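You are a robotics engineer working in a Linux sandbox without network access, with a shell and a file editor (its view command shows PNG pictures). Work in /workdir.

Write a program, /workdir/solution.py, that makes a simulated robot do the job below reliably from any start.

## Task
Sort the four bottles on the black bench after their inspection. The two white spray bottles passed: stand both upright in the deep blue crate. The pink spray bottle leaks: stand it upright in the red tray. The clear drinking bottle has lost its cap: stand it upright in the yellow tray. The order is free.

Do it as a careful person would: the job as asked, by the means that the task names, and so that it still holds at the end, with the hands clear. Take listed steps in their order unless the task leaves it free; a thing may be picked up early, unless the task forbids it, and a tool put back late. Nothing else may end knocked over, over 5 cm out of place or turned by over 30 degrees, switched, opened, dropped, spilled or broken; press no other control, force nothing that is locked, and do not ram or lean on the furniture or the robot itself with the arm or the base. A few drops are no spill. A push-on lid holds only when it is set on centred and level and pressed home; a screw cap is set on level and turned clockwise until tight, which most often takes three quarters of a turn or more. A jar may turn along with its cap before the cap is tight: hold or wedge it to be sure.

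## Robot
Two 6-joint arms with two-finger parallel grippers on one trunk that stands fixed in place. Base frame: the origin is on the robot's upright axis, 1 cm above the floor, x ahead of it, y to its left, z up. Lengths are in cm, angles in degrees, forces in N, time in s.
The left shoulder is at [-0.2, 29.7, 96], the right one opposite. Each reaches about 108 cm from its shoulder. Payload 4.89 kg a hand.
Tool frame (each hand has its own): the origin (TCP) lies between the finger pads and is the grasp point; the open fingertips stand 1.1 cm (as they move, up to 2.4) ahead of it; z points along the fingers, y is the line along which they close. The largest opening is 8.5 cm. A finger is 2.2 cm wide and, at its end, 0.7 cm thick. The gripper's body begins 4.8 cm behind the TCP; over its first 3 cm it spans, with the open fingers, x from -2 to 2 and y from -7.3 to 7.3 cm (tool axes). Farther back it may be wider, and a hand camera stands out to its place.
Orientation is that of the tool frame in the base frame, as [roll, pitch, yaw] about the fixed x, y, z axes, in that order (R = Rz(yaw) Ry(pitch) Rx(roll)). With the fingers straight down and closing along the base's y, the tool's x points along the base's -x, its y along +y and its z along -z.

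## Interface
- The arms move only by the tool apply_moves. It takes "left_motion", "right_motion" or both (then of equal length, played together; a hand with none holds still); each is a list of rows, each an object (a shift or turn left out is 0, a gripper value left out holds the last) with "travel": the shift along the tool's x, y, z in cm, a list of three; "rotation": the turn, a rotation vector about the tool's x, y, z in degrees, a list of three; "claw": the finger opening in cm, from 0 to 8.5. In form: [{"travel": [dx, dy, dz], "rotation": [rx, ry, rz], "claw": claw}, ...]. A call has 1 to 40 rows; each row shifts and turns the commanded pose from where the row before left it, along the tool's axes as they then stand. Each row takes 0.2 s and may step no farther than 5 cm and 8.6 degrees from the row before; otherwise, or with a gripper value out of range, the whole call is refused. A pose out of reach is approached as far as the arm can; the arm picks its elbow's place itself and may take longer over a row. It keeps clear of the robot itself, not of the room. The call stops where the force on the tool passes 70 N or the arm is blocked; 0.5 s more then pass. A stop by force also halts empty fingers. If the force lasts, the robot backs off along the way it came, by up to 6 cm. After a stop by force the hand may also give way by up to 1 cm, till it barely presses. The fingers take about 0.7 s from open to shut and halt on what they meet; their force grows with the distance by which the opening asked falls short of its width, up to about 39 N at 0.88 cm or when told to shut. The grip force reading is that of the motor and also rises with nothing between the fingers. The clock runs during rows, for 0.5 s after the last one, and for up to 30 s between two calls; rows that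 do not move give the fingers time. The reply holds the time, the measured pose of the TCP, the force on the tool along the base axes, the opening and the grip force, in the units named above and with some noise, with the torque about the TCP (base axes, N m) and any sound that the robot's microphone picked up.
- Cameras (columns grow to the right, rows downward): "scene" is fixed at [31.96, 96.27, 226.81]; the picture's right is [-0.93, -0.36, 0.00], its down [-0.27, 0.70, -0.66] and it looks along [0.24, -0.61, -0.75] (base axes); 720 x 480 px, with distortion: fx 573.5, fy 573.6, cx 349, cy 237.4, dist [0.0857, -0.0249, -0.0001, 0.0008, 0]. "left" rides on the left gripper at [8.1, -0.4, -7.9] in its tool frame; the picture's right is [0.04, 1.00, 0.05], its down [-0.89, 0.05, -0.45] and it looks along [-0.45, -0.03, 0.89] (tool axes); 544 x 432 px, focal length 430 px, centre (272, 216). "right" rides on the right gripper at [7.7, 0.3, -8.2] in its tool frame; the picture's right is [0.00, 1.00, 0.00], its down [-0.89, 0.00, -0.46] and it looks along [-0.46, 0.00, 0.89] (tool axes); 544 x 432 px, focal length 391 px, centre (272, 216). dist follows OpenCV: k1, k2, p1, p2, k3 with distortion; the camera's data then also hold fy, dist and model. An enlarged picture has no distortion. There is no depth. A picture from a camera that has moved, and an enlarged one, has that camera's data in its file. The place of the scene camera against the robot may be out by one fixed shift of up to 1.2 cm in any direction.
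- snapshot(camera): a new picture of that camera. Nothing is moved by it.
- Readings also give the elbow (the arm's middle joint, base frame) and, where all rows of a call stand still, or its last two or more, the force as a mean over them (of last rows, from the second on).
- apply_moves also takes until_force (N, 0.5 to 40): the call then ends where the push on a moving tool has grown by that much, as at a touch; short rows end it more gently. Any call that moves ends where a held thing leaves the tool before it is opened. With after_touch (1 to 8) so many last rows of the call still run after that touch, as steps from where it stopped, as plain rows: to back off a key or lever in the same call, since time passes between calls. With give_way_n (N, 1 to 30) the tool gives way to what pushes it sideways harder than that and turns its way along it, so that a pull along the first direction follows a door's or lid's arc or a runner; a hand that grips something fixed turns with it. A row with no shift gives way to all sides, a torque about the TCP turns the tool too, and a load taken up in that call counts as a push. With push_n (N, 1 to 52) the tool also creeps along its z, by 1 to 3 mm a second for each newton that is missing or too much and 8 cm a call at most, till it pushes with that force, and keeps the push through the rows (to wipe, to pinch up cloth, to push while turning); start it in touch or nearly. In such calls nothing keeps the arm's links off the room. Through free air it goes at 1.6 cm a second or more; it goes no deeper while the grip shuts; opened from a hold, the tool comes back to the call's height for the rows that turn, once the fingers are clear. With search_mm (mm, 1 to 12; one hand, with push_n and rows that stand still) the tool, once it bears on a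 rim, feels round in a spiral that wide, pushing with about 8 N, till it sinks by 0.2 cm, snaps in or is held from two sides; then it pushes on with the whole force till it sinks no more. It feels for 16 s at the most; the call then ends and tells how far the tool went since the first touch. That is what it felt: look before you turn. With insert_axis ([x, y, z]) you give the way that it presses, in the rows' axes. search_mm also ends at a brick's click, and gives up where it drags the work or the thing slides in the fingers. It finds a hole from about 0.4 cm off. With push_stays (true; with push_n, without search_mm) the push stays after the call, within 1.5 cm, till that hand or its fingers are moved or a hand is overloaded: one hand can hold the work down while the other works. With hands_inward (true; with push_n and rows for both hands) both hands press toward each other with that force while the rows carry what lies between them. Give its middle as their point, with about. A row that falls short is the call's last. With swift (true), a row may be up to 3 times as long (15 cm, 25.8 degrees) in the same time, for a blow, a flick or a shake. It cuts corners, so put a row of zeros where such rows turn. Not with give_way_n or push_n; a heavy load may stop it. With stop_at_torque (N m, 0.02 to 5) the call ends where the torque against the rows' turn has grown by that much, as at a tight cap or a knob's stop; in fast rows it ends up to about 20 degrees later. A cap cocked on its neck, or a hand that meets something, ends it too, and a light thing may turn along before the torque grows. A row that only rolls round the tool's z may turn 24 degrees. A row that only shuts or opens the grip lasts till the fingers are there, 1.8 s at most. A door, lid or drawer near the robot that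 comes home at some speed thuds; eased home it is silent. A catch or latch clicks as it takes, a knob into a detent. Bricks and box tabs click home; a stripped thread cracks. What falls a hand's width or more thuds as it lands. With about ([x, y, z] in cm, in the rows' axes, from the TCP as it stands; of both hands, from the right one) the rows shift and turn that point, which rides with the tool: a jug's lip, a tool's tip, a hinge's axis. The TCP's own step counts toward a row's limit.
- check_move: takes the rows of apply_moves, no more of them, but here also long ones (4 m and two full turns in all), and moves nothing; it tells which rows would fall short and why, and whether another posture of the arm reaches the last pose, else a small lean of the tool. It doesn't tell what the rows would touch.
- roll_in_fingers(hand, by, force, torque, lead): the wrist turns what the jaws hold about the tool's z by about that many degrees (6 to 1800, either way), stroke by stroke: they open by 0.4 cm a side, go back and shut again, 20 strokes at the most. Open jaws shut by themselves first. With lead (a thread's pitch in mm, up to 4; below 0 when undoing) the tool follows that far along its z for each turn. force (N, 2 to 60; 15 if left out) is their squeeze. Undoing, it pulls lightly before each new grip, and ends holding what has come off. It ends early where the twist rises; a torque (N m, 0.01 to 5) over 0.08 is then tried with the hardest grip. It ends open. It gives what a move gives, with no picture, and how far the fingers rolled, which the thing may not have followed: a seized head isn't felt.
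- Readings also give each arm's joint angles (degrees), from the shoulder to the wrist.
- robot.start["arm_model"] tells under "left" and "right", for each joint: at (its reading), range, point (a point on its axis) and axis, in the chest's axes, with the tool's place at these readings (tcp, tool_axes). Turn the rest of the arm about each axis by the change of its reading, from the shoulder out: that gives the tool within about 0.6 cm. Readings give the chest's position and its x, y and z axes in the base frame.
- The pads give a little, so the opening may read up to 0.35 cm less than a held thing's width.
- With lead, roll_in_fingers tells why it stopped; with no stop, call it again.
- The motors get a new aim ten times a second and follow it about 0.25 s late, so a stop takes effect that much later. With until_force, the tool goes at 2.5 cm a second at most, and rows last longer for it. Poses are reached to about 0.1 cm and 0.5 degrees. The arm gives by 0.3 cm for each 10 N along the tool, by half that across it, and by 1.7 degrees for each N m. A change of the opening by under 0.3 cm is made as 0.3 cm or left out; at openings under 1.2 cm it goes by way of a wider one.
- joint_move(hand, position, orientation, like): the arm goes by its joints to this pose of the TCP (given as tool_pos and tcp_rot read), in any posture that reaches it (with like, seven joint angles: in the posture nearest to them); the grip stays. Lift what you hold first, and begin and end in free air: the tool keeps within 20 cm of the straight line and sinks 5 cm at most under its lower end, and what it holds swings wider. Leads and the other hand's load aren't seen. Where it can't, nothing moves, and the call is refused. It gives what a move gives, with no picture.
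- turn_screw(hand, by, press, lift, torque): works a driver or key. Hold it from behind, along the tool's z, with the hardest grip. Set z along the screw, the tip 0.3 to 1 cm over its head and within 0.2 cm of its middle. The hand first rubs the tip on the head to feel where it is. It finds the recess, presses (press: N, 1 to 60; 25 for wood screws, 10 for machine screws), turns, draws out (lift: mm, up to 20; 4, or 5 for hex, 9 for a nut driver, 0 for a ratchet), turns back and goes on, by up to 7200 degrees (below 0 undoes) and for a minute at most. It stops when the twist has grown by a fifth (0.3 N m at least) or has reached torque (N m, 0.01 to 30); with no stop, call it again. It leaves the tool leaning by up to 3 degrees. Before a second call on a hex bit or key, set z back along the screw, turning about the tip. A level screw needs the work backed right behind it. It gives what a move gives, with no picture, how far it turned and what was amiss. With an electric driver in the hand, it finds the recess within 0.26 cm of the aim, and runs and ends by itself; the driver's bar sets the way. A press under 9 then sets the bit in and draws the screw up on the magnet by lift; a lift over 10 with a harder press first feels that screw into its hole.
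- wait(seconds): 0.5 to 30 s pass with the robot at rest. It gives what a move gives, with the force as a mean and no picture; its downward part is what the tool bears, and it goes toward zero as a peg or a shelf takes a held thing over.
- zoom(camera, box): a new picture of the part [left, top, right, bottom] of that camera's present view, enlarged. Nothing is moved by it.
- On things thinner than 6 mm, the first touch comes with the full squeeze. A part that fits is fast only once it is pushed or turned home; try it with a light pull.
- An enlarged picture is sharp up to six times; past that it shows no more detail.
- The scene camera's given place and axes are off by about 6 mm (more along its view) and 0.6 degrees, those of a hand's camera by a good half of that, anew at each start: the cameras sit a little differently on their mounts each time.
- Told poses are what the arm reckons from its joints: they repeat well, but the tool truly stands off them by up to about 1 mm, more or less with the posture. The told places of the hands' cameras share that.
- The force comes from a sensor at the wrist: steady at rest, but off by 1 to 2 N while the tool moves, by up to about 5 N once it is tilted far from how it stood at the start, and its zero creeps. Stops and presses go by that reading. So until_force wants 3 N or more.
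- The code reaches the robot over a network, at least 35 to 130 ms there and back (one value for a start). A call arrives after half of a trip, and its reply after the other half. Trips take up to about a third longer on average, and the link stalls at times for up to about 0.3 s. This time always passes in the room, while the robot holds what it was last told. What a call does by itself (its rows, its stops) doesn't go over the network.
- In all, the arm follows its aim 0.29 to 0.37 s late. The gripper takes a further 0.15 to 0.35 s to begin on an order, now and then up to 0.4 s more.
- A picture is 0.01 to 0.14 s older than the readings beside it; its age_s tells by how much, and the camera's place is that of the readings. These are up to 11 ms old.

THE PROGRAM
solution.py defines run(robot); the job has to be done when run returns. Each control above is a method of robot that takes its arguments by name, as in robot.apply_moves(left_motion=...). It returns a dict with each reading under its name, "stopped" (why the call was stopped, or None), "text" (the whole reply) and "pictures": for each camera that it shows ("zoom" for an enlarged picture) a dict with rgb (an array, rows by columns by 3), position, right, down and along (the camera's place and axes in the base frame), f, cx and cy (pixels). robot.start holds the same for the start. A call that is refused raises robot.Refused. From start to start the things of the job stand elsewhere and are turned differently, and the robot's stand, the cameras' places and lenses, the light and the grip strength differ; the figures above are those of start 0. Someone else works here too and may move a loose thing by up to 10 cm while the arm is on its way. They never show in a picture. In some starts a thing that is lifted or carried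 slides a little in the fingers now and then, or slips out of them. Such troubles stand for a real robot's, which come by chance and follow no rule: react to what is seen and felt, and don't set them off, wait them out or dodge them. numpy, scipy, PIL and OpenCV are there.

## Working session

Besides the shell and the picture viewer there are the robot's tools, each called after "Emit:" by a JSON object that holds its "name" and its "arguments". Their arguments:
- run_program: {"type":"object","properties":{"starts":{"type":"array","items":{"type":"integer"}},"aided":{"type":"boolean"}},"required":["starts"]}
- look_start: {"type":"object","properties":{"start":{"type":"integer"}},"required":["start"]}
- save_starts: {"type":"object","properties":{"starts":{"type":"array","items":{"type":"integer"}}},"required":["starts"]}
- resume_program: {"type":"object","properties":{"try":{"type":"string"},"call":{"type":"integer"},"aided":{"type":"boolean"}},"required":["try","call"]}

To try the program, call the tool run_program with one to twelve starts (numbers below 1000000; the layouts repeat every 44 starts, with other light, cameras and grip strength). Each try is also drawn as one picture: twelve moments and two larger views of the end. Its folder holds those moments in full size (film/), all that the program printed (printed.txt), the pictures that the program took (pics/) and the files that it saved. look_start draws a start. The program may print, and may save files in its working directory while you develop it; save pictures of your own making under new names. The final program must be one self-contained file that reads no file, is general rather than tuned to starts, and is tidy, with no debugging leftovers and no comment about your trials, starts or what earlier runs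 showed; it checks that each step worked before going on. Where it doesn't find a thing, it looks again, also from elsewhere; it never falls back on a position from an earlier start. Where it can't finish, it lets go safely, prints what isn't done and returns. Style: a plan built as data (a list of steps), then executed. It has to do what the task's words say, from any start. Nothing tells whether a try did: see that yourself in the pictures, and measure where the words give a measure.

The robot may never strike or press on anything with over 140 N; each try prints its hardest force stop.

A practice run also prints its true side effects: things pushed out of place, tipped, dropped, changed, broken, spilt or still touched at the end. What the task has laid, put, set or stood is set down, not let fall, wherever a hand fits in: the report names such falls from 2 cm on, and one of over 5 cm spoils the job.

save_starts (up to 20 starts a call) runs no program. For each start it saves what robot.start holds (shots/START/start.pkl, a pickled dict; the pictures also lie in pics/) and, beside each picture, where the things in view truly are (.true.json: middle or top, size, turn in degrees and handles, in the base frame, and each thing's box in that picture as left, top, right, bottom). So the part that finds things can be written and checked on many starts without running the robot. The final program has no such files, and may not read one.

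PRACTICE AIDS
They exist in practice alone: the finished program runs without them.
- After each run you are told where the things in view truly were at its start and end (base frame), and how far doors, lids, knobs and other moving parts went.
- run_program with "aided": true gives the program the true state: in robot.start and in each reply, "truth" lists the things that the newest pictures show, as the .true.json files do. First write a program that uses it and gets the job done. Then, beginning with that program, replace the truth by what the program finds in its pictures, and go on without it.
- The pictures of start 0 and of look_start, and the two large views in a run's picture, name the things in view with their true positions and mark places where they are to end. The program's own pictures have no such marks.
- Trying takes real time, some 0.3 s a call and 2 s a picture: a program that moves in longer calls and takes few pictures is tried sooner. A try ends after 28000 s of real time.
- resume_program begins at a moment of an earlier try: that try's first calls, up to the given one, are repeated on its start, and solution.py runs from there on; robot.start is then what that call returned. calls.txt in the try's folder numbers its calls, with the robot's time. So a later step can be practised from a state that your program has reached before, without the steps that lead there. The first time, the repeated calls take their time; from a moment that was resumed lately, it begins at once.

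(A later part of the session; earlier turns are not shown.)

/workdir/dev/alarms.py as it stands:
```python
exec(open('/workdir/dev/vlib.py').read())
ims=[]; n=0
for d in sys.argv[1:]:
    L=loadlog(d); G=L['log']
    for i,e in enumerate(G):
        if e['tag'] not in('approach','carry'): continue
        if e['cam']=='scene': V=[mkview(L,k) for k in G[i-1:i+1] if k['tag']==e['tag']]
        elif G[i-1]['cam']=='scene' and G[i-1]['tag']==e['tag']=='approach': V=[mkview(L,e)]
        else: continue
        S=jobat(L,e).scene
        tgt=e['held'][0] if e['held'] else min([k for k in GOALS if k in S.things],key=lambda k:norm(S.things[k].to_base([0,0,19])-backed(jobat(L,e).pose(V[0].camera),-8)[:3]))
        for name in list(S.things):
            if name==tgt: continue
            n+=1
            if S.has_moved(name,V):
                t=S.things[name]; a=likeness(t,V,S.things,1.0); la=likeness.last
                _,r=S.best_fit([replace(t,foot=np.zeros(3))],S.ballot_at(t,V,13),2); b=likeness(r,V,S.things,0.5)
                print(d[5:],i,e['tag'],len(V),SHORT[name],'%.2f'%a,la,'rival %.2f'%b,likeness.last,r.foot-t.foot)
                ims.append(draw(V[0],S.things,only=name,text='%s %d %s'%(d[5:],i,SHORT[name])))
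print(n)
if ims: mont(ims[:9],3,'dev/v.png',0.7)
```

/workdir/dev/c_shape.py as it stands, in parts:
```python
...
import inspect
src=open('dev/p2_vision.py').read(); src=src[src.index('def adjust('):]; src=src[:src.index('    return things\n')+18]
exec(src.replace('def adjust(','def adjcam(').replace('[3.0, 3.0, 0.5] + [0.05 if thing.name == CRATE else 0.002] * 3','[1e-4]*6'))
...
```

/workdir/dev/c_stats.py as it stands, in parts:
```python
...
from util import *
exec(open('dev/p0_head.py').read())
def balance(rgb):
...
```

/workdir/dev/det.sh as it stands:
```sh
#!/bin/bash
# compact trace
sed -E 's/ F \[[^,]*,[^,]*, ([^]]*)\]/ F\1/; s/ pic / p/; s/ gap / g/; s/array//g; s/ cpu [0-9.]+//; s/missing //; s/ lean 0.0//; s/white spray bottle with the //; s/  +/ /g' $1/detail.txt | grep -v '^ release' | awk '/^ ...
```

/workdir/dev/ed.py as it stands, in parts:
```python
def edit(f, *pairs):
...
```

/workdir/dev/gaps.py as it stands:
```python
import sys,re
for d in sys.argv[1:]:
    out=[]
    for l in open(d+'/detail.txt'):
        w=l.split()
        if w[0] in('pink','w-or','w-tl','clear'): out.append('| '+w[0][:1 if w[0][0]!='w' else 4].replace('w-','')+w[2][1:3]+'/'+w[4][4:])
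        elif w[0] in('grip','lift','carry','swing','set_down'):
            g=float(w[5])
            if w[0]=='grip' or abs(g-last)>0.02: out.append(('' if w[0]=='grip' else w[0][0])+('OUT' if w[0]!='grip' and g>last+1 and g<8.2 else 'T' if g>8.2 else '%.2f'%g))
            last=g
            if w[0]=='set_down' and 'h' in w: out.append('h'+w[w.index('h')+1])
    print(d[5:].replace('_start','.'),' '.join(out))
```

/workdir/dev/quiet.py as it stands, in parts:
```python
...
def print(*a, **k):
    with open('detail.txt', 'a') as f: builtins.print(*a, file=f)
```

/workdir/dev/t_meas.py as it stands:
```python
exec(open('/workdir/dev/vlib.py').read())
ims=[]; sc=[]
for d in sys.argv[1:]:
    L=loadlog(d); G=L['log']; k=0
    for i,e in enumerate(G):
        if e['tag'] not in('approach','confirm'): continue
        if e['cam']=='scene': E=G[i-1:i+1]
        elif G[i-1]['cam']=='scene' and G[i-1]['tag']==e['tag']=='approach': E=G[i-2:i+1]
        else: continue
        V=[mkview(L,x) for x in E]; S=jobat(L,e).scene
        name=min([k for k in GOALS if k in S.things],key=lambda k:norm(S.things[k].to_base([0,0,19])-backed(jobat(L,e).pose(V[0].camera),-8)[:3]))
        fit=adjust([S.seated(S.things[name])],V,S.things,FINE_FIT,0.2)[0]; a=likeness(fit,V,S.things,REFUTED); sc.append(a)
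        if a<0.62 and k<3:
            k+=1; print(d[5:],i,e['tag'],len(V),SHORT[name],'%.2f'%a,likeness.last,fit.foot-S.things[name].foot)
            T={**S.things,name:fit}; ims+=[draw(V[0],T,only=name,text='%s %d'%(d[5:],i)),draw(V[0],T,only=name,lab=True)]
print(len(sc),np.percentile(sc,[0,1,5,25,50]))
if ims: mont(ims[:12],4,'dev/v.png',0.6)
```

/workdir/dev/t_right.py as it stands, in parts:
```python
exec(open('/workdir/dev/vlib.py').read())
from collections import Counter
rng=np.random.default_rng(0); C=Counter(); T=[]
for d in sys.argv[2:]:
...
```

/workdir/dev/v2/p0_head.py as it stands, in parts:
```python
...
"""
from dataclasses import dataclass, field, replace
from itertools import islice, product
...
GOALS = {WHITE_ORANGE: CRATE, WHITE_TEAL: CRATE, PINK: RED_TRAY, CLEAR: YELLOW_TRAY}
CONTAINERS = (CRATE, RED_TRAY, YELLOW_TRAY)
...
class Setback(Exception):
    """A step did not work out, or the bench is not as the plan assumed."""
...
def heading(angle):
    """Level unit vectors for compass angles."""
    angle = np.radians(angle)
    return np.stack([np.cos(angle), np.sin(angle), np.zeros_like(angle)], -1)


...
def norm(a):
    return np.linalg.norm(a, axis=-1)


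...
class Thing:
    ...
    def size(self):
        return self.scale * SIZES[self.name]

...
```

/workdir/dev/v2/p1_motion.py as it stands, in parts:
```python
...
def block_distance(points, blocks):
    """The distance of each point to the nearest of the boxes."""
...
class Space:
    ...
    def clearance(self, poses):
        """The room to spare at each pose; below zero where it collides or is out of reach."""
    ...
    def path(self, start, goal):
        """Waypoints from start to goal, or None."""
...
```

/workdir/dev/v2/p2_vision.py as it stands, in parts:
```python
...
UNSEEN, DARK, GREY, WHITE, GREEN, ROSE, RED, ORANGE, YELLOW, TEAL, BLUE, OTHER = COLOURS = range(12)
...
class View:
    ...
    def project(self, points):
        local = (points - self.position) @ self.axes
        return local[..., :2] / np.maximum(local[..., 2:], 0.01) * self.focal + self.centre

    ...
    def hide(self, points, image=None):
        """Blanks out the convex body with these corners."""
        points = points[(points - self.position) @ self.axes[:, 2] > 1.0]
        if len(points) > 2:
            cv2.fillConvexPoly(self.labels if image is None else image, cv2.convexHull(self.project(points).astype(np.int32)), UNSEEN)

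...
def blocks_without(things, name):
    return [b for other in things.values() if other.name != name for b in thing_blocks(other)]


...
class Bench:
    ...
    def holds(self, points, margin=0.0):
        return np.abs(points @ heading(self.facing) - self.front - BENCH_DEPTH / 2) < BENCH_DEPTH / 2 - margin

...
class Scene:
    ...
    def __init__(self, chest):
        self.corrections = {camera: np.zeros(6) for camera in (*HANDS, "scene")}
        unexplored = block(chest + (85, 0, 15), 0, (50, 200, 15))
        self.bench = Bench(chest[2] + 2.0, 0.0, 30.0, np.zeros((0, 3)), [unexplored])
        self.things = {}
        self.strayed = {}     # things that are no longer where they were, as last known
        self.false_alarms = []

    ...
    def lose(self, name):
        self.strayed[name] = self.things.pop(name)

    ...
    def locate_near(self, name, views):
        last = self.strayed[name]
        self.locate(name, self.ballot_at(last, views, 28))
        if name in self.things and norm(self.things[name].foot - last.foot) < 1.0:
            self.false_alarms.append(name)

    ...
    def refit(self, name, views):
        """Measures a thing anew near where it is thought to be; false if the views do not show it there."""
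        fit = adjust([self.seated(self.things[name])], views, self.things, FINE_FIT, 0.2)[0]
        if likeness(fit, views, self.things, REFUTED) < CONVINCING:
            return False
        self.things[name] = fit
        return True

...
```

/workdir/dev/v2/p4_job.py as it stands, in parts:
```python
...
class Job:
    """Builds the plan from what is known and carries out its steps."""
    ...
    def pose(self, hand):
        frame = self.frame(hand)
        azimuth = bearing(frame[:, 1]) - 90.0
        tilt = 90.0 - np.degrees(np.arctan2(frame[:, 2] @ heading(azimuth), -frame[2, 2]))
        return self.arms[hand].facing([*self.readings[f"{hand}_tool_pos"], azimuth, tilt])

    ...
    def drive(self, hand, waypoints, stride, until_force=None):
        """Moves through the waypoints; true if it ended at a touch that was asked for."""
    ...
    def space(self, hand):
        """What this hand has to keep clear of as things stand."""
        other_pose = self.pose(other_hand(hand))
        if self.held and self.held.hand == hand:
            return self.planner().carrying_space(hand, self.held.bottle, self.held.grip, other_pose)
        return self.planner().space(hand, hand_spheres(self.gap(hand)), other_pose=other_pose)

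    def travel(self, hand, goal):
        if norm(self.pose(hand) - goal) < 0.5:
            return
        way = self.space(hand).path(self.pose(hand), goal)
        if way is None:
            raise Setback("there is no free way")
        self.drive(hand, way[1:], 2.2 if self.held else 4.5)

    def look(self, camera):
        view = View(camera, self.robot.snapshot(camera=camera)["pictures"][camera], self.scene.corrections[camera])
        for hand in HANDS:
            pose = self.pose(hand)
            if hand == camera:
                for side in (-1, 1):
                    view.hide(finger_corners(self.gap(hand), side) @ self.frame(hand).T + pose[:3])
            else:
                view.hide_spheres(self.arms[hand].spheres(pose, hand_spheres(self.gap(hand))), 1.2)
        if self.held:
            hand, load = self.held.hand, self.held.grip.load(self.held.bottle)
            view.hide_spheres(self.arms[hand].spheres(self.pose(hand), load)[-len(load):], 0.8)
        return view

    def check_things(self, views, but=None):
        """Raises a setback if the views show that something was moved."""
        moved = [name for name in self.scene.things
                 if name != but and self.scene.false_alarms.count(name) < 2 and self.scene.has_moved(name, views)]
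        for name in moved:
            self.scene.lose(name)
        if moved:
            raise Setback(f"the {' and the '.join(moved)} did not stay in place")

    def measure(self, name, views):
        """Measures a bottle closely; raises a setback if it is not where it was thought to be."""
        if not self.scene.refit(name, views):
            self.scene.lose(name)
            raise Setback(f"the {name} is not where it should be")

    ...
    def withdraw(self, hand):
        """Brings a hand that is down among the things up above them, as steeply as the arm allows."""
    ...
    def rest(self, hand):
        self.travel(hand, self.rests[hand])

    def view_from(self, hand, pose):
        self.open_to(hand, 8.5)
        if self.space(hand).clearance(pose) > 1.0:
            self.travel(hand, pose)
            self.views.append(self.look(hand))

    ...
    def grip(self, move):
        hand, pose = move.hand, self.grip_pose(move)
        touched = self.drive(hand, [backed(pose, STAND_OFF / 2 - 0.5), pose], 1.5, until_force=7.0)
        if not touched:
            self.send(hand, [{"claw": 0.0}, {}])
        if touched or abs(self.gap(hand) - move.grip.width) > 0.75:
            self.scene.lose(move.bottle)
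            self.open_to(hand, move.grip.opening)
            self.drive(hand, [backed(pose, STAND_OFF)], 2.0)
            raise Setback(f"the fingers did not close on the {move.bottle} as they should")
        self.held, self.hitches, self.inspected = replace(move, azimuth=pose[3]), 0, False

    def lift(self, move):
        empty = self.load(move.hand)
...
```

View /workdir/dev/v1.png

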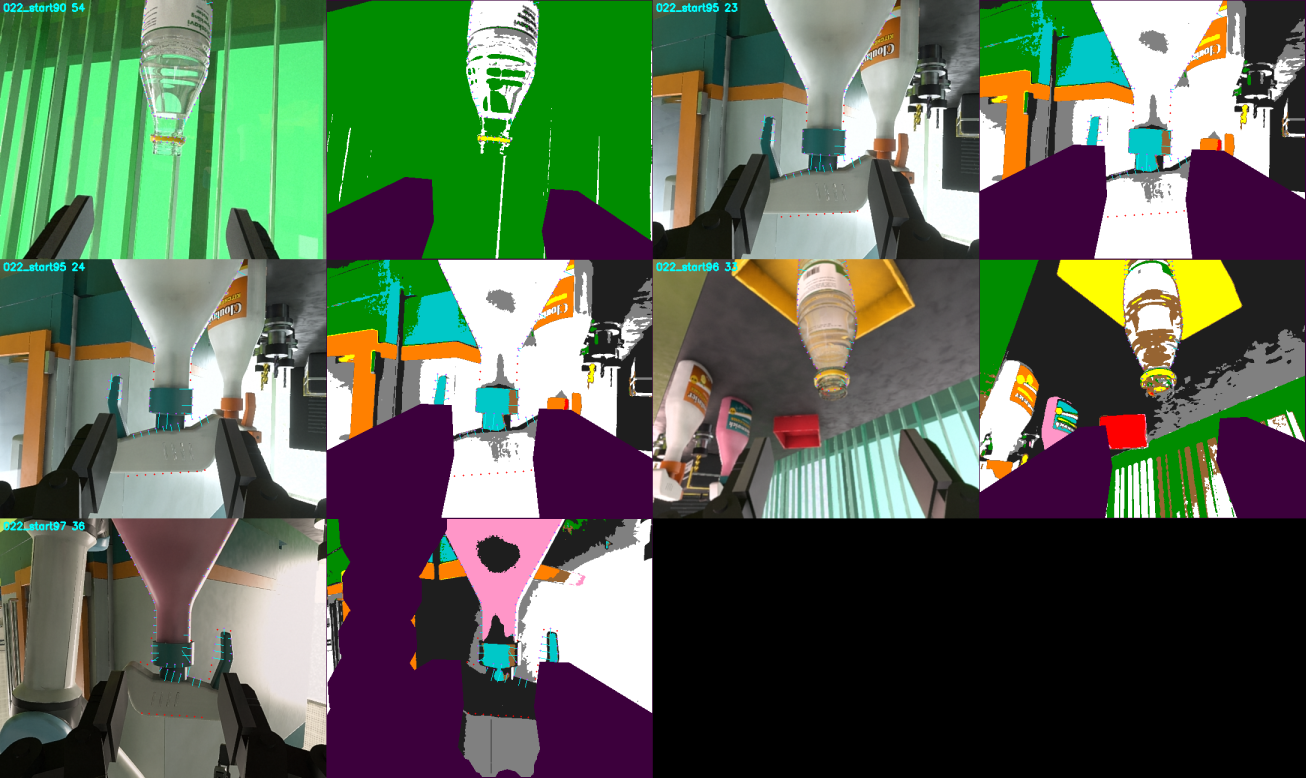

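```bash
cd /workdir; python3 - <<'E'
exec(open('/workdir/dev/ed.py').read())
edit('p4_job.py',
('    def travel(self','    def look(self'),
'''    def travel(self, hand, goal, needed=True):
        """Goes to a pose by a free way; false if there is none and the pose can be done without."""
        if norm(self.pose(hand) - goal) < 0.5:
            return True
        way = self.space(hand).path(self.pose(hand), goal)
        if way:
            self.drive(hand, way[1:], 2.2 if self.held else 4.5)
        elif needed:
            raise Setback("there is no free way")
        return bool(way)

''',
('    def measure(self','            self.scene.lose(name)\n            raise Setback(f"the {name} is not'),
'''    def measure(self, name, views):
        """Measures a thing closely. Views that do not show it are a setback, unless a search has overruled them."""
        if not self.scene.refit(name, views) and name not in self.scene.false_alarms:
''',
'''        self.travel(hand, self.rests[hand])
''','''        if not self.travel(hand, self.rests[hand], needed=False):
            self.withdraw(hand)
            self.travel(hand, self.rests[hand], needed=False)
''',
'''        if self.space(hand).clearance(pose) > 1.0:
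            self.travel(hand, pose)
''','''        if self.space(hand).clearance(pose) > 1.0 and self.travel(hand, pose, needed=False):
''',
'''        self.held, self.hitches, self.inspected = replace(move, azimuth=pose[3]), 0, False
''','''        self.held, self.hitches, self.inspected = replace(move, azimuth=pose[3]), 0, False
        del self.scene.false_alarms[move.bottle]
''',
'self.scene.false_alarms.count(name) < 2','self.scene.false_alarms[name] < 2')
edit('p2_vision.py','self.false_alarms = []','self.false_alarms = Counter()     # how often each thing was missed and then found in its place',
'self.false_alarms.append(name)','self.false_alarms[name] += 1',
'''            cv2.fillConvexPoly(self.labels if image is None else image, cv2.convexHull(self.project(points).astype(np.int32)), UNSEEN)''',
'''            hull = cv2.convexHull(self.project(points).astype(np.int32))
            cv2.fillConvexPoly(self.labels if image is None else image, hull, UNSEEN)''')
edit('p0_head.py','from dataclasses import','from collections import Counter\nfrom dataclasses import')
E
cat > dev/moved.py <<'E'


# ---- practice-only: shift the belief, as if two things had been moved after the survey
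_survey = Job.survey
def _shifted(j):
    _survey(j)
    if j.surveys > 1: return
    T = j.scene.things; rng = np.random.default_rng(int(j.scene.bench.height * 1e4))
    for names in (list(GOALS), CONTAINERS):
        for _ in range(2000):
            n = names[rng.integers(len(names))]; d = heading(rng.uniform(0, 360)) * rng.uniform(4, 10); t = replace(T[n], foot=T[n].foot + d)
            pts = t.foot + np.array([(x, y, .5) for x in np.linspace(-.5, .5, 9) for y in np.linspace(-.5, .5, 9)]) * (*t.size[:2], 6) @ t.axes.T
            if j.scene.bench.holds(pts, 1).all() and block_distance(pts, blocks_without(T, n) + j.scene.bench.clutter).min() > 2:
                T[n] = t; print('TEST shift', n, d.round(1)); break
Job.survey = _shifted
E
dev/build.sh moved hook
```

```text
1759 solution.py
```

Emit:
{"name": "run_program", "arguments": {"starts": [91,98,99,100,102,103,104,105]}}

```text
start 91: the program ran to its end; ended at 462 s after 191 calls; force stops 0; side effects: none; picture: runs/023_start91/film.png
truly, at the start (base frame, cm): spray bottle middle [74.8, -8.5, 111.6], turned 9.0 degrees; parts tray middle [63.8, 12.6, 100.8], turned 154.0 degrees; spray bottle middle [44.0, -11.1, 111.6], turned -78.0 degrees; grey tote middle [88.4, 34.2, 106.6], turned 169.0 degrees; spray bottle middle [47.1, -22.7, 111.6], turned -41.0 degrees; water bottle middle [92.2, -2.4, 108.7], turned 144.0 degrees; parts tray middle [81.5, -42.0, 100.8], turned 69.0 degrees; third spray bottle trigger middle [44.3, -20.3, 120.6], turned to -0.0 degrees (shut 0.0, open 20.0); second spray bottle trigger middle [43.2, -7.5, 120.6], turned to -0.0 degrees (shut 0.0, open 20.0); spray bottle trigger middle [71.2, -9.1, 120.6], turned to -0.0 degrees (shut 0.0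, open 20.0)
truly, at the end (base frame, cm): spray bottle middle [63.6, 11.6, 112.0], turned -28.0 degrees; parts tray middle [63.8, 12.6, 100.8], turned 154.0 degrees; spray bottle middle [93.7, 26.1, 111.9], turned 57.0 degrees; grey tote middle [88.4, 34.2, 106.6], turned 169.0 degrees; spray bottle middle [86.4, 36.7, 111.9], turned 40.0 degrees; water bottle middle [81.6, -42.4, 109.1], turned 112.0 degrees; parts tray middle [81.5, -42.0, 100.8], turned 69.0 degrees
truly, parts that move: third spray bottle trigger turns from 0 (shut) to 20 (open) degrees: -0 at the start, -0 to -0 on the way, -0 at the end; second spray bottle trigger turns from 0 (shut) to 20 (open) degrees: -0 at the start, -0 to -0 on the way, -0 at the end; spray bottle trigger turns from 0 (shut) to 20 (open) degrees: -0 at the start, -0 to -0 on the way, -0 at the end
TEST shift pink spray bottle [-0.6 -9.3  0. ]
TEST shift yellow tray [-3.  -7.1  0. ]
Setback in step 'approach': the yellow tray and the pink spray bottle did not stay in place
Setback in step 'approach': the white spray bottle with the teal collar is not where it should be
Setback in step 'approach': the white spray bottle with the teal collar did not stay in place
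All four bottles stand where they belong.

start 98: the program ran to its end; ended at 349 s after 148 calls; force stops 0; side effects: none; picture: runs/023_start98/film.png
truly, at the start (base frame, cm): spray bottle middle [62.7, -38.7, 111.5], turned -138.0 degrees; parts tray middle [70.6, -13.0, 100.7], turned 128.0 degrees; spray bottle middle [69.4, 10.6, 111.5], turned -163.0 degrees; grey tote middle [88.6, 58.2, 107.3], turned 152.0 degrees; spray bottle middle [50.1, -16.9, 111.5], turned 17.0 degrees; water bottle middle [95.5, 2.2, 108.6], turned 112.0 degrees; parts tray middle [49.3, 44.5, 100.7], turned 166.0 degrees; third spray bottle trigger middle [46.6, -17.9, 120.5], turned to -0.0 degrees (shut 0.0, open 20.0); second spray bottle trigger middle [72.9, 11.7, 120.5], turned to -0.0 degrees (shut 0.0, open 20.0); spray bottle trigger middle [65.4, -36.2, 120.5], turned to -0.0 degrees (shut 0.0, open 20.0); tool holder middle [46.0, -29.5, 105.6], turned -114.0 degrees
truly, at the end (base frame, cm): spray bottle middle [69.7, -14.1, 111.9], turned -34.0 degrees; parts tray middle [70.6, -13.0, 100.7], turned 128.0 degrees; spray bottle middle [74.6, 56.3, 111.9], turned -32.0 degrees; grey tote middle [88.6, 58.2, 107.3], turned 152.0 degrees; spray bottle middle [85.7, 66.3, 111.9], turned 137.0 degrees; water bottle middle [51.3, 44.2, 109.0], turned 112.0 degrees; parts tray middle [49.3, 44.5, 100.7], turned 166.0 degrees; second spray bottle trigger middle [71.5, 58.3, 120.9], turned to -0.0 degrees (shut 0.0, open 20.0); tool holder middle [46.1, -59.7, 106.2], turned -69.0 degrees
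truly, parts that move: third spray bottle trigger turns from 0 (shut) to 20 (open) degrees: -0 at the start, -0 to -0 on the way, -0 at the end; second spray bottle trigger turns from 0 (shut) to 20 (open) degrees: -0 at the start, -0 to -0 on the way, -0 at the end; spray bottle trigger turns from 0 (shut) to 20 (open) degrees: -0 at the start, -0 to -0 on the way, -0 at the end
TEST shift pink spray bottle [5.6 2.4 0. ]
TEST shift red tray [8.  0.7 0. ]
Setback in step 'approach': the red tray and the pink spray bottle did not stay in place
All four bottles stand where they belong.

start 99: the program ran to its end; ended at 509 s after 223 calls; force stops 0; side effects: none; picture: runs/023_start99/film.png
truly, at the start (base frame, cm): spray bottle middle [46.3, -19.5, 111.2], turned 168.0 degrees; parts tray middle [52.5, -1.7, 100.5], turned -81.0 degrees; spray bottle middle [78.3, -20.0, 111.2], turned 100.0 degrees; grey tote middle [85.4, 37.5, 106.1], turned -8.0 degrees; spray bottle middle [51.6, -38.7, 111.2], turned -64.0 degrees; water bottle middle [89.0, 5.8, 108.4], turned 80.0 degrees; parts tray middle [80.4, -40.5, 100.5], turned 145.0 degrees; spray bottle trigger middle [49.9, -20.2, 120.2], turned to -0.0 degrees (shut 0.0, open 20.0); third spray bottle trigger middle [50.0, -35.4, 120.2], turned to -0.0 degrees (shut 0.0, open 20.0)
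truly, at the end (base frame, cm): spray bottle middle [52.7, -2.0, 111.6], turned 104.0 degrees; parts tray middle [52.5, -1.7, 100.5], turned -81.0 degrees; spray bottle middle [84.2, 41.4, 111.6], turned 124.0 degrees; grey tote middle [85.4, 37.5, 106.1], turned -8.0 degrees; spray bottle middle [90.0, 30.8, 111.6], turned 24.0 degrees; water bottle middle [82.2, -41.7, 108.8], turned 29.0 degrees; parts tray middle [80.4, -40.5, 100.5], turned 145.0 degrees
truly, parts that move: spray bottle trigger turns from 0 (shut) to 20 (open) degrees: -0 at the start, -0 to -0 on the way, -0 at the end; third spray bottle trigger turns from 0 (shut) to 20 (open) degrees: -0 at the start, -0 to -0 on the way, -0 at the end; second spray bottle trigger turns from 0 (shut) to 20 (open) degrees: -0 at the start, -0 to -0 on the way, -0 at the end
TEST shift clear drinking bottle [0.9 7.9 0. ]
TEST shift blue crate [-1.5  6.   0. ]
Setback in step 'approach': the blue crate and the clear drinking bottle did not stay in place
Setback in step 'lift': the white spray bottle with the orange collar slipped out of the fingers
Setback in step 'carry': the clear drinking bottle slipped out of the fingers
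All four bottles stand where they belong.

start 100: the program ran to its end; ended at 583 s after 230 calls; force stops 0; side effects: none; picture: runs/023_start100/film.png
truly, at the start (base frame, cm): spray bottle middle [71.4, -14.6, 111.5], turned -164.0 degrees; parts tray middle [95.5, -53.6, 100.8], turned -99.0 degrees; spray bottle middle [59.1, -40.8, 111.5], turned -89.0 degrees; grey tote middle [85.7, 34.5, 106.9], turned -88.0 degrees; spray bottle middle [50.0, -49.5, 111.5], turned 7.0 degrees; water bottle middle [83.3, -3.9, 108.7], turned -86.0 degrees; parts tray middle [54.4, -16.5, 100.8], turned -91.0 degrees; third spray bottle trigger middle [46.4, -50.0, 120.6], turned to -0.0 degrees (shut 0.0, open 20.0); second spray bottle trigger middle [59.1, -37.2, 120.6], turned to -0.0 degrees (shut 0.0, open 20.0); spray bottle trigger middle [74.9, -13.6, 120.6], turned to -0.0 degrees (shut 0.0, open 20.0)
truly, at the end (base frame, cm): spray bottle middle [95.4, -54.0, 111.9], turned 78.0 degrees; parts tray middle [95.5, -53.7, 100.8], turned -99.0 degrees; spray bottle middle [90.9, 42.4, 111.9], turned -108.0 degrees; grey tote middle [85.7, 34.5, 106.9], turned -88.0 degrees; spray bottle middle [84.8, 23.9, 111.9], turned 34.0 degrees; water bottle middle [54.4, -14.6, 109.1], turned -80.0 degrees; parts tray middle [54.4, -16.5, 100.8], turned -91.0 degrees
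truly, parts that move: third spray bottle trigger turns from 0 (shut) to 20 (open) degrees: -0 at the start, -0 to -0 on the way, -0 at the end; second spray bottle trigger turns from 0 (shut) to 20 (open) degrees: -0 at the start, -0 to -0 on the way, -0 at the end; spray bottle trigger turns from 0 (shut) to 20 (open) degrees: -0 at the start, -0 to -0 on the way, -0 at the end
TEST shift clear drinking bottle [-7.2  4.1  0. ]
TEST shift yellow tray [-1.2  6.   0. ]
Setback in step 'approach': the yellow tray and the clear drinking bottle did not stay in place
Setback in step 'approach': the white spray bottle with the teal collar did not stay in place
Setback in step 'carry': the white spray bottle with the orange collar slipped out of the fingers
All four bottles stand where they belong.

start 102: the program ran to its end; ended at 430 s after 184 calls; force stops 0; side effects: none; picture: runs/023_start102/film.png
truly, at the start (base frame, cm): spray bottle middle [65.5, 4.1, 111.3], turned -139.0 degrees; parts tray middle [99.2, -38.2, 100.5], turned -34.0 degrees; spray bottle middle [50.4, -5.6, 111.3], turned 51.0 degrees; grey tote middle [61.9, 55.2, 107.1], turned 64.0 degrees; spray bottle middle [75.4, -20.3, 111.3], turned -21.0 degrees; water bottle middle [96.5, -4.3, 108.4], turned -131.0 degrees; parts tray middle [54.5, 20.5, 100.5], turned 19.0 degrees; second spray bottle trigger middle [48.1, -8.4, 120.3], turned to -0.0 degrees (shut 0.0, open 20.0); spray bottle trigger middle [68.3, 6.5, 120.3], turned to -0.0 degrees (shut 0.0, open 20.0); third spray bottle trigger middle [72.0, -18.9, 120.3], turned to -0.0 degrees (shut 0.0, open 20.0)
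truly, at the end (base frame, cm): spray bottle middle [98.9, -38.0, 111.7], turned -46.0 degrees; parts tray middle [99.2, -38.2, 100.5], turned -34.0 degrees; spray bottle middle [63.0, 42.3, 111.7], turned 14.0 degrees; grey tote middle [61.9, 55.2, 107.1], turned 64.0 degrees; spray bottle middle [68.1, 52.8, 111.7], turned -152.0 degrees; water bottle middle [56.2, 21.1, 108.8], turned -101.0 degrees; parts tray middle [54.5, 20.5, 100.5], turned 19.0 degrees; second spray bottle trigger middle [59.4, 41.4, 120.7], turned to -0.0 degrees (shut 0.0, open 20.0)
truly, parts that move: second spray bottle trigger turns from 0 (shut) to 20 (open) degrees: -0 at the start, -0 to -0 on the way, -0 at the end; spray bottle trigger turns from 0 (shut) to 20 (open) degrees: -0 at the start, -0 to -0 on the way, -0 at the end; third spray bottle trigger turns from 0 (shut) to 20 (open) degrees: -0 at the start, -0 to -0 on the way, -0 at the end
TEST shift white spray bottle with the teal collar [-4.7 -1.4  0. ]
TEST shift red tray [-7.3  2.7  0. ]
Setback in step 'approach': the red tray and the white spray bottle with the teal collar did not stay in place
All four bottles stand where they belong.

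start 103: the program ran to its end; ended at 463 s after 182 calls; force stops 0; side effects: none; picture: runs/023_start103/film.png
truly, at the start (base frame, cm): spray bottle middle [48.3, -29.0, 111.2], turned -174.0 degrees; parts tray middle [78.6, -64.1, 100.5], turned -113.0 degrees; spray bottle middle [70.4, -27.5, 111.2], turned 159.0 degrees; grey tote middle [80.9, 35.4, 107.2], turned 30.0 degrees; spray bottle middle [63.0, -44.8, 111.2], turned -13.0 degrees; water bottle middle [94.6, 7.9, 108.4], turned -17.0 degrees; parts tray middle [56.6, -0.5, 100.5], turned -14.0 degrees; spray bottle trigger middle [51.9, -28.7, 120.2], turned to -0.0 degrees (shut 0.0, open 20.0); third spray bottle trigger middle [59.5, -44.0, 120.2], turned to -0.0 degrees (shut 0.0, open 20.0)
truly, at the end (base frame, cm): spray bottle middle [78.0, -65.8, 111.6], turned 130.0 degrees; parts tray middle [78.6, -64.1, 100.5], turned -113.0 degrees; spray bottle middle [69.0, 35.5, 111.6], turned 29.0 degrees; grey tote middle [80.9, 35.4, 107.2], turned 30.0 degrees; spray bottle middle [85.2, 38.1, 111.6], turned 137.0 degrees; water bottle middle [54.3, 0.2, 108.8], turned -75.0 degrees; parts tray middle [56.6, -0.5, 100.5], turned -14.0 degrees
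truly, parts that move: spray bottle trigger turns from 0 (shut) to 20 (open) degrees: -0 at the start, -0 to -0 on the way, -0 at the end; third spray bottle trigger turns from 0 (shut) to 20 (open) degrees: -0 at the start, -0 to -0 on the way, -0 at the end; second spray bottle trigger turns from 0 (shut) to 20 (open) degrees: -0 at the start, -0 to -0 on the way, -0 at the end
TEST shift clear drinking bottle [ 0.6 -5.   0. ]
TEST shift red tray [-1.7 -3.7  0. ]
Setback in step 'approach': the clear drinking bottle is not where it should be
Setback in step 'approach': the red tray did not stay in place
All four bottles stand where they belong.

start 104: the program ran to its end; ended at 397 s after 163 calls; force stops 0; side effects: none; picture: runs/023_start104/film.png
truly, at the start (base frame, cm): spray bottle middle [64.9, -46.0, 111.3], turned -140.0 degrees; parts tray middle [92.4, -38.9, 100.5], turned 51.0 degrees; spray bottle middle [45.7, -20.4, 111.3], turned -111.0 degrees; grey tote middle [83.2, 52.1, 107.4], turned 117.0 degrees; spray bottle middle [62.6, -13.4, 111.3], turned -64.0 degrees; water bottle middle [90.4, 5.9, 108.4], turned 28.0 degrees; parts tray middle [67.3, 8.7, 100.5], turned -121.0 degrees; second spray bottle trigger middle [47.0, -16.9, 120.3], turned to -0.0 degrees (shut 0.0, open 20.0); third spray bottle trigger middle [61.0, -10.1, 120.3], turned to -0.0 degrees (shut 0.0, open 20.0)
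truly, at the end (base frame, cm): spray bottle middle [92.5, -38.7, 111.7], turned -119.0 degrees; parts tray middle [92.4, -38.9, 100.5], turned 51.0 degrees; spray bottle middle [87.8, 43.4, 111.7], turned -137.0 degrees; grey tote middle [83.2, 52.1, 107.4], turned 117.0 degrees; spray bottle middle [85.4, 60.6, 111.7], turned -89.0 degrees; water bottle middle [66.4, 7.1, 108.8], turned 12.0 degrees; parts tray middle [67.3, 8.7, 100.5], turned -121.0 degrees
truly, parts that move: second spray bottle trigger turns from 0 (shut) to 20 (open) degrees: -0 at the start, -0 to -0 on the way, -0 at the end; third spray bottle trigger turns from 0 (shut) to 20 (open) degrees: -0 at the start, -0 to -0 on the way, -0 at the end; spray bottle trigger turns from 0 (shut) to 20 (open) degrees: -0 at the start, -0 to -0 on the way, -0 at the end
TEST shift clear drinking bottle [ 4.3 -1.1  0. ]
TEST shift red tray [-5.7 -3.3  0. ]
Setback in step 'approach': the red tray and the clear drinking bottle did not stay in place
All four bottles stand where they belong.

start 105: the program ran to its end; ended at 435 s after 187 calls; force stops 0; side effects: none; picture: runs/023_start105/film.png
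truly, at the start (base frame, cm): spray bottle middle [54.8, -13.4, 112.5], turned -109.0 degrees; parts tray middle [95.8, -22.7, 101.7], turned -100.0 degrees; spray bottle middle [68.8, -46.1, 112.5], turned 94.0 degrees; grey tote middle [91.0, 27.6, 107.6], turned -176.0 degrees; spray bottle middle [69.7, 3.0, 112.5], turned -159.0 degrees; water bottle middle [67.6, -9.6, 109.6], turned 96.0 degrees; parts tray middle [53.1, 8.0, 101.7], turned -6.0 degrees; spray bottle trigger middle [56.0, -9.9, 121.5], turned to -0.0 degrees (shut 0.0, open 20.0); third spray bottle trigger middle [73.1, 4.3, 121.5], turned to -0.0 degrees (shut 0.0, open 20.0)
truly, at the end (base frame, cm): spray bottle middle [95.8, -22.4, 112.9], turned -93.0 degrees; parts tray middle [95.8, -22.7, 101.7], turned -100.0 degrees; spray bottle middle [83.9, 19.3, 112.9], turned 25.0 degrees; grey tote middle [91.0, 27.6, 107.6], turned -176.0 degrees; spray bottle middle [87.1, 28.1, 112.9], turned -61.0 degrees; water bottle middle [55.2, 7.7, 110.0], turned 119.0 degrees; parts tray middle [53.1, 8.0, 101.7], turned -6.0 degrees; tool holder middle [47.9, -57.3, 106.8], turned -89.0 degrees; tool holder middle [44.6, -66.9, 107.0], turned -124.0 degrees
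truly, parts that move: spray bottle trigger turns from 0 (shut) to 20 (open) degrees: -0 at the start, -0 to -0 on the way, -0 at the end; third spray bottle trigger turns from 0 (shut) to 20 (open) degrees: -0 at the start, -0 to -0 on the way, -0 at the end; second spray bottle trigger turns from 0 (shut) to 20 (open) degrees: -0 at the start, -0 to -0 on the way, -0 at the end
TEST shift white spray bottle with the orange collar [6.7 0.5 0. ]
TEST shift red tray [-5.8  2.8  0. ]
Setback in step 'approach': the red tray and the white spray bottle with the orange collar did not stay in place
Setback in step 'confirm': the white spray bottle with the teal collar is not where it should be
All four bottles stand where they belong.
```

```bash
cd /workdir; python3 dev/gaps.py runs/023_start* | cut -c1-260; for s in 100 105; do dev/det.sh runs/023_start$s | grep -v '^plan' | cut -c1-200; done; python3 dev/t_meas.py runs/023_start105; cp dev/v.png dev/v1.png; python3 dev/alarms.py runs/023_start100 runs/023_start91
```

```text
023.100 | tl19/23 | tl19/23 3.07 c3.04 h0.9 | or19/30 | or19/23 3.07 cOUT | or19/-25 3.04 h-16.4 | or19/10 3.04 h0.3 | or19/16 3.04 c2.99 h0.6 | or19/30 3.07 c3.04 h0.8 | p19/23 3.07 h0.5 | c19/55 2.99 l2.67 h1.0
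023.102 | or19/30 | or19/23 3.08 h0.5 | p19/37 3.45 l3.15 h0.3 | p19/30 3.08 h0.5 | tl19/30 3.04 h0.2 | tl19/30 3.13 h0.5 | c19/36 2.71 h0.7
023.103 | c19/45 | tl25/58 | tl25/42 2.52 h0.2 | tl19/37 3.53 l3.13 h0.8 | p19/23 3.76 l3.09 h0.5 | or19/30 3.04 h0.3 | or19/30 3.19 l3.13 h0.6 | c19/36 2.75 l2.73 h0.7
023.104 | or19/30 | or19/30 3.12 c3.08 h0.5 | c19/45 3.00 h0.6 | tl19/37 3.16 l3.12 h0.5 | p25/58 2.40 h0.2 | p19/23 3.12 c3.08 h0.4
023.105 | tl19/30 | or19/37 3.31 l3.28 c3.24 h2.9 | or19/30 3.08 h0.5 | p19/16 3.08 c3.01 h0.3 | p19/16 3.08 s3.01 h0.9 | tl19/30 3.08 c3.04 s3.01 h1.2 | c19/55 3.04 l2.68 c2.65 h1.4
023.91 | or19/23 | or19/23 3.08 c3.04 h0.1 | or19/30 3.08 h0.6 | tl19/30 | tl19/30 | tl19/37 3.12 c3.08 h0.8 | p19/23 3.08 l3.32 h2.6 | c19/45 2.76 l2.72 c2.68 h0.8
023.98 | tl19/30 | tl19/37 3.12 h0.7 | or19/30 3.12 c3.08 s3.04 h1.0 | c19/36 2.68 h0.7 | p19/30 3.04 h1.0
023.99 | tl25/58 | tl25/78 2.40 h2.6 | tl19/23 3.12 c3.08 s3.00 h0.9 | p19/23 3.08 h0.4 | or19/16 3.08 lOUT | or19/23 3.08 h0.1 | or19/30 3.08 l3.31 c3.24 h2.7 | c19/45 2.71 cOUT | c19/36 2.76 h0.6

survey () 68.6 [] []
w-tl left h19.1 turn90 tilt23 az -82>-60 [86. 23. 98.] cost 6.3|approach 110 p24
search ('yellow tray',) 130.1 ['clear'] [('yel', ([ 54.3, -16.5, 98.1]), 0, -146)]
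search ('clear drinking bottle',) 149.0 [] [('clear', ([83.3, -3.9, 98.1]), 0, 21)]
w-tl left h19.1 turn90 tilt23 az -82>-60 [86. 23. 98.] cost 6.7|approach 193 p35|grip g3.07 F-1.4 h -0.0 |lift g3.07 F-9.3 h 7.5 |carry g3.04 F-9.5 h 25.2 |set_down g3.04 F-7.5 h 0.9 |confirm 230 p38
w-or right h19.1 turn90 tilt30 az 0>-30 [ 60. -40. 98.] cost 2.0|approach 241 p40
search ('teal collar',) 260.1 [] [('w-tl', ([85. , 24. , 98.4]), 0, -31)]
w-or right h19.1 turn90 tilt23 az 0>-15 [ 70. -30. 98.] cost 2.1|approach 287 p47|grip g3.07 F1.6 h 0.1 |lift g3.07 F-6.9 h 7.5 |carry g4.76 F1.3 h 7.5 
search ('orange collar',) 321.0 [] [('w-or', ([ 73.8, -27.3, 101. ]), 91, -20)]
w-or right h19.1 turn90 tilt-25 az -20>9 [ 58. -43. 101.] cost 9.9 lean 90.0|approach 331 p54|grip g3.04 F1.2 h -16.5 |swing g3.04 F-2.8 h -15.5 |set_down g3.04 F-0.3 h -16.4 |confirm 351 p56
w-or right h19.1 turn90 tilt10 az 9>9 [ 65. -43. 98.] cost 6.1|approach 357 p59|grip g3.04 F0.2 h -16.5 |swing g3.04 F-6.1 h 0.7 |set_down g3.04 F-2.0 h 0.3 |confirm 383 p61
w-or right h19.1 turn90 tilt16 az 11>30 [60. 35. 98.] cost 1.3|approach 404 p64|grip g3.04 F2.1 h 0.1 |lift g3.04 F-6.5 h 7.5 |carry g2.99 F-5.7 h 7.1 |set_down g2.99 F-1.3 h 0.6 |confirm 434 p67
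w-or left h19.1 turn90 tilt30 az 30>-15 [92. 41. 98.] cost 5.2|approach 448 p70|grip g3.07 F-0.6 h 0.0 |lift g3.07 F-9.1 h 7.5 |carry g3.04 F-8.9 h 25.1 |set_down g3.04 F-6.4 h 0.8 |confirm 479 p73
pink right h19.1 turn90 tilt23 az 106>-15 [ 95. -54. 98.] cost 3.6|approach 492 p76|grip g3.07 F1.2 h 0.1 |lift g3.07 F-7.6 h 7.5 |carry g3.07 F-6.7 h 13.0 |set_down g3.07 F-4.1 h 0.5 |confirm 523 p79
clear right h19.8 turn0 tilt55 az 30>30 [ 54. -15. 99.] cost 14.7|approach 532 p82|grip g2.99 F1.7 h 0.1 |lift g2.67 F-4.1 h 4.6 |carry g2.67 F-3.2 h 10.0 |set_down g2.67 F-1.0 h 1.0 |confirm 556 p85

survey () 68.8 [] []
w-tl left h19.1 turn90 tilt30 az -69>-60 [84. 19. 99.] cost 7.5|approach 108 p24
search ('red tray',) 126.0 ['w-or'] [('red', ([ 95.6, -22.7, 98.8]), 0, 11)]
search ('orange collar',) 136.5 [] [('w-or', ([ 68.7, -45.9, 98.8]), 0, -3)]
w-or right h19.1 turn90 tilt37 az 4>30 [60. 35. 99.] cost 4.9|approach 173 p35|grip g3.31 F3.7 h 0.1 |lift g3.28 F-5.9 h 7.5 |carry g3.24 F-6.2 h 7.7 |set_down g3.24 F-4.3 h 2.9 |confirm 201 p38
w-or left h19.1 turn90 tilt30 az 29>-60 [84. 19. 99.] cost 5.1|approach 213 p41|grip g3.08 F1.6 h 0.1 |lift g3.08 F-6.5 h 7.5 |carry g3.08 F-6.7 h 24.5 |set_down g3.08 F-4.9 h 0.5 |confirm 247 p44
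pink left h19.1 turn90 tilt16 az -18>-15 [ 65. -25. 99.] cost 1.4|approach 256 p47|grip g3.08 F1.5 h -0.1 |lift g3.08 F-6.3 h 7.5 |carry g3.01 F-6.2 h 7.3 |set_down g3.01 F-2.5 h 0.3 |confirm 276 p50
pink right h19.1 turn90 tilt16 az -15>0 [ 96. -23. 99.] cost 2.8|approach 288 p53|grip g3.08 F3.0 h 0.1 |lift g3.08 F-4.9 h 7.5 |carry g3.08 F-5.4 h 13.0 |set_down g3.01 F-1.0 h 0.9 |confirm 313 p56
w-tl left h19.1 turn90 tilt30 az -60>30 [90. 35. 99.] cost 9.5|approach 325 p59|grip g3.08 F2.5 h 0.1 |lift g3.08 F-7.2 h 7.5 |carry g3.04 F-6.7 h 24.6 |set_down g3.01 F-4.4 h 1.2 |confirm 360 p62
search ('teal collar',) 375.4 [] [('w-tl', ([87.1, 27.9, 99.2]), 0, -103)]
clear right h19.8 turn0 tilt55 az 30>45 [55. 8. 99.] cost 14.7|approach 388 p69|grip g3.04 F1.2 h 0.2 |lift g2.68 F-4.9 h 4.6 |carry g2.65 F-5.3 h 10.0 |set_down g2.65 F-2.2 h 1.4 |confirm 410 p72
023_start105 61 confirm 2 w-tl 0.12 [(-0.39, 81), (0.12, 16), (0.16, 167)] [-1.32  0.23  0.  ]
19 [0.12 0.22 0.59 0.69 0.73]
023_start100 23 approach 2 yel 0.30 [(0.64, 35), (1.0, 2), (0.3, 69)] rival 0.90 [(0.86, 44), (1.0, 2), (0.9, 84)] [ 0.97 -6.02  0.01]
023_start100 23 approach 2 clear 0.10 [(-0.79, 32), (1.0, 2), (0.27, 66)] rival 0.46 [(0.0, 6), (1.0, 2), (0.46, 19)] [  4. -11.   0.]
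023_start100 39 approach 2 w-tl 0.57 [(0.8, 25), (0.8, 10), (0.57, 78)] rival 0.77 [(0.65, 27), (1.4, 10), (0.77, 70)] [ 2.53  2.   -0.05]
023_start91 23 approach 2 yel 0.45 [(0.41, 47), (1.0, 2), (0.45, 103)] rival 0.92 [(0.87, 45), (1.0, 2), (0.92, 97)] [ 2.97  7.04 -0.15]
023_start91 23 approach 2 pink 0.11 [(-0.71, 114), (0.13, 15), (0.11, 230)] rival 0.79 [(0.83, 67), (1.25, 10), (0.79, 171)] [0.57 9.32 0.09]
246
```

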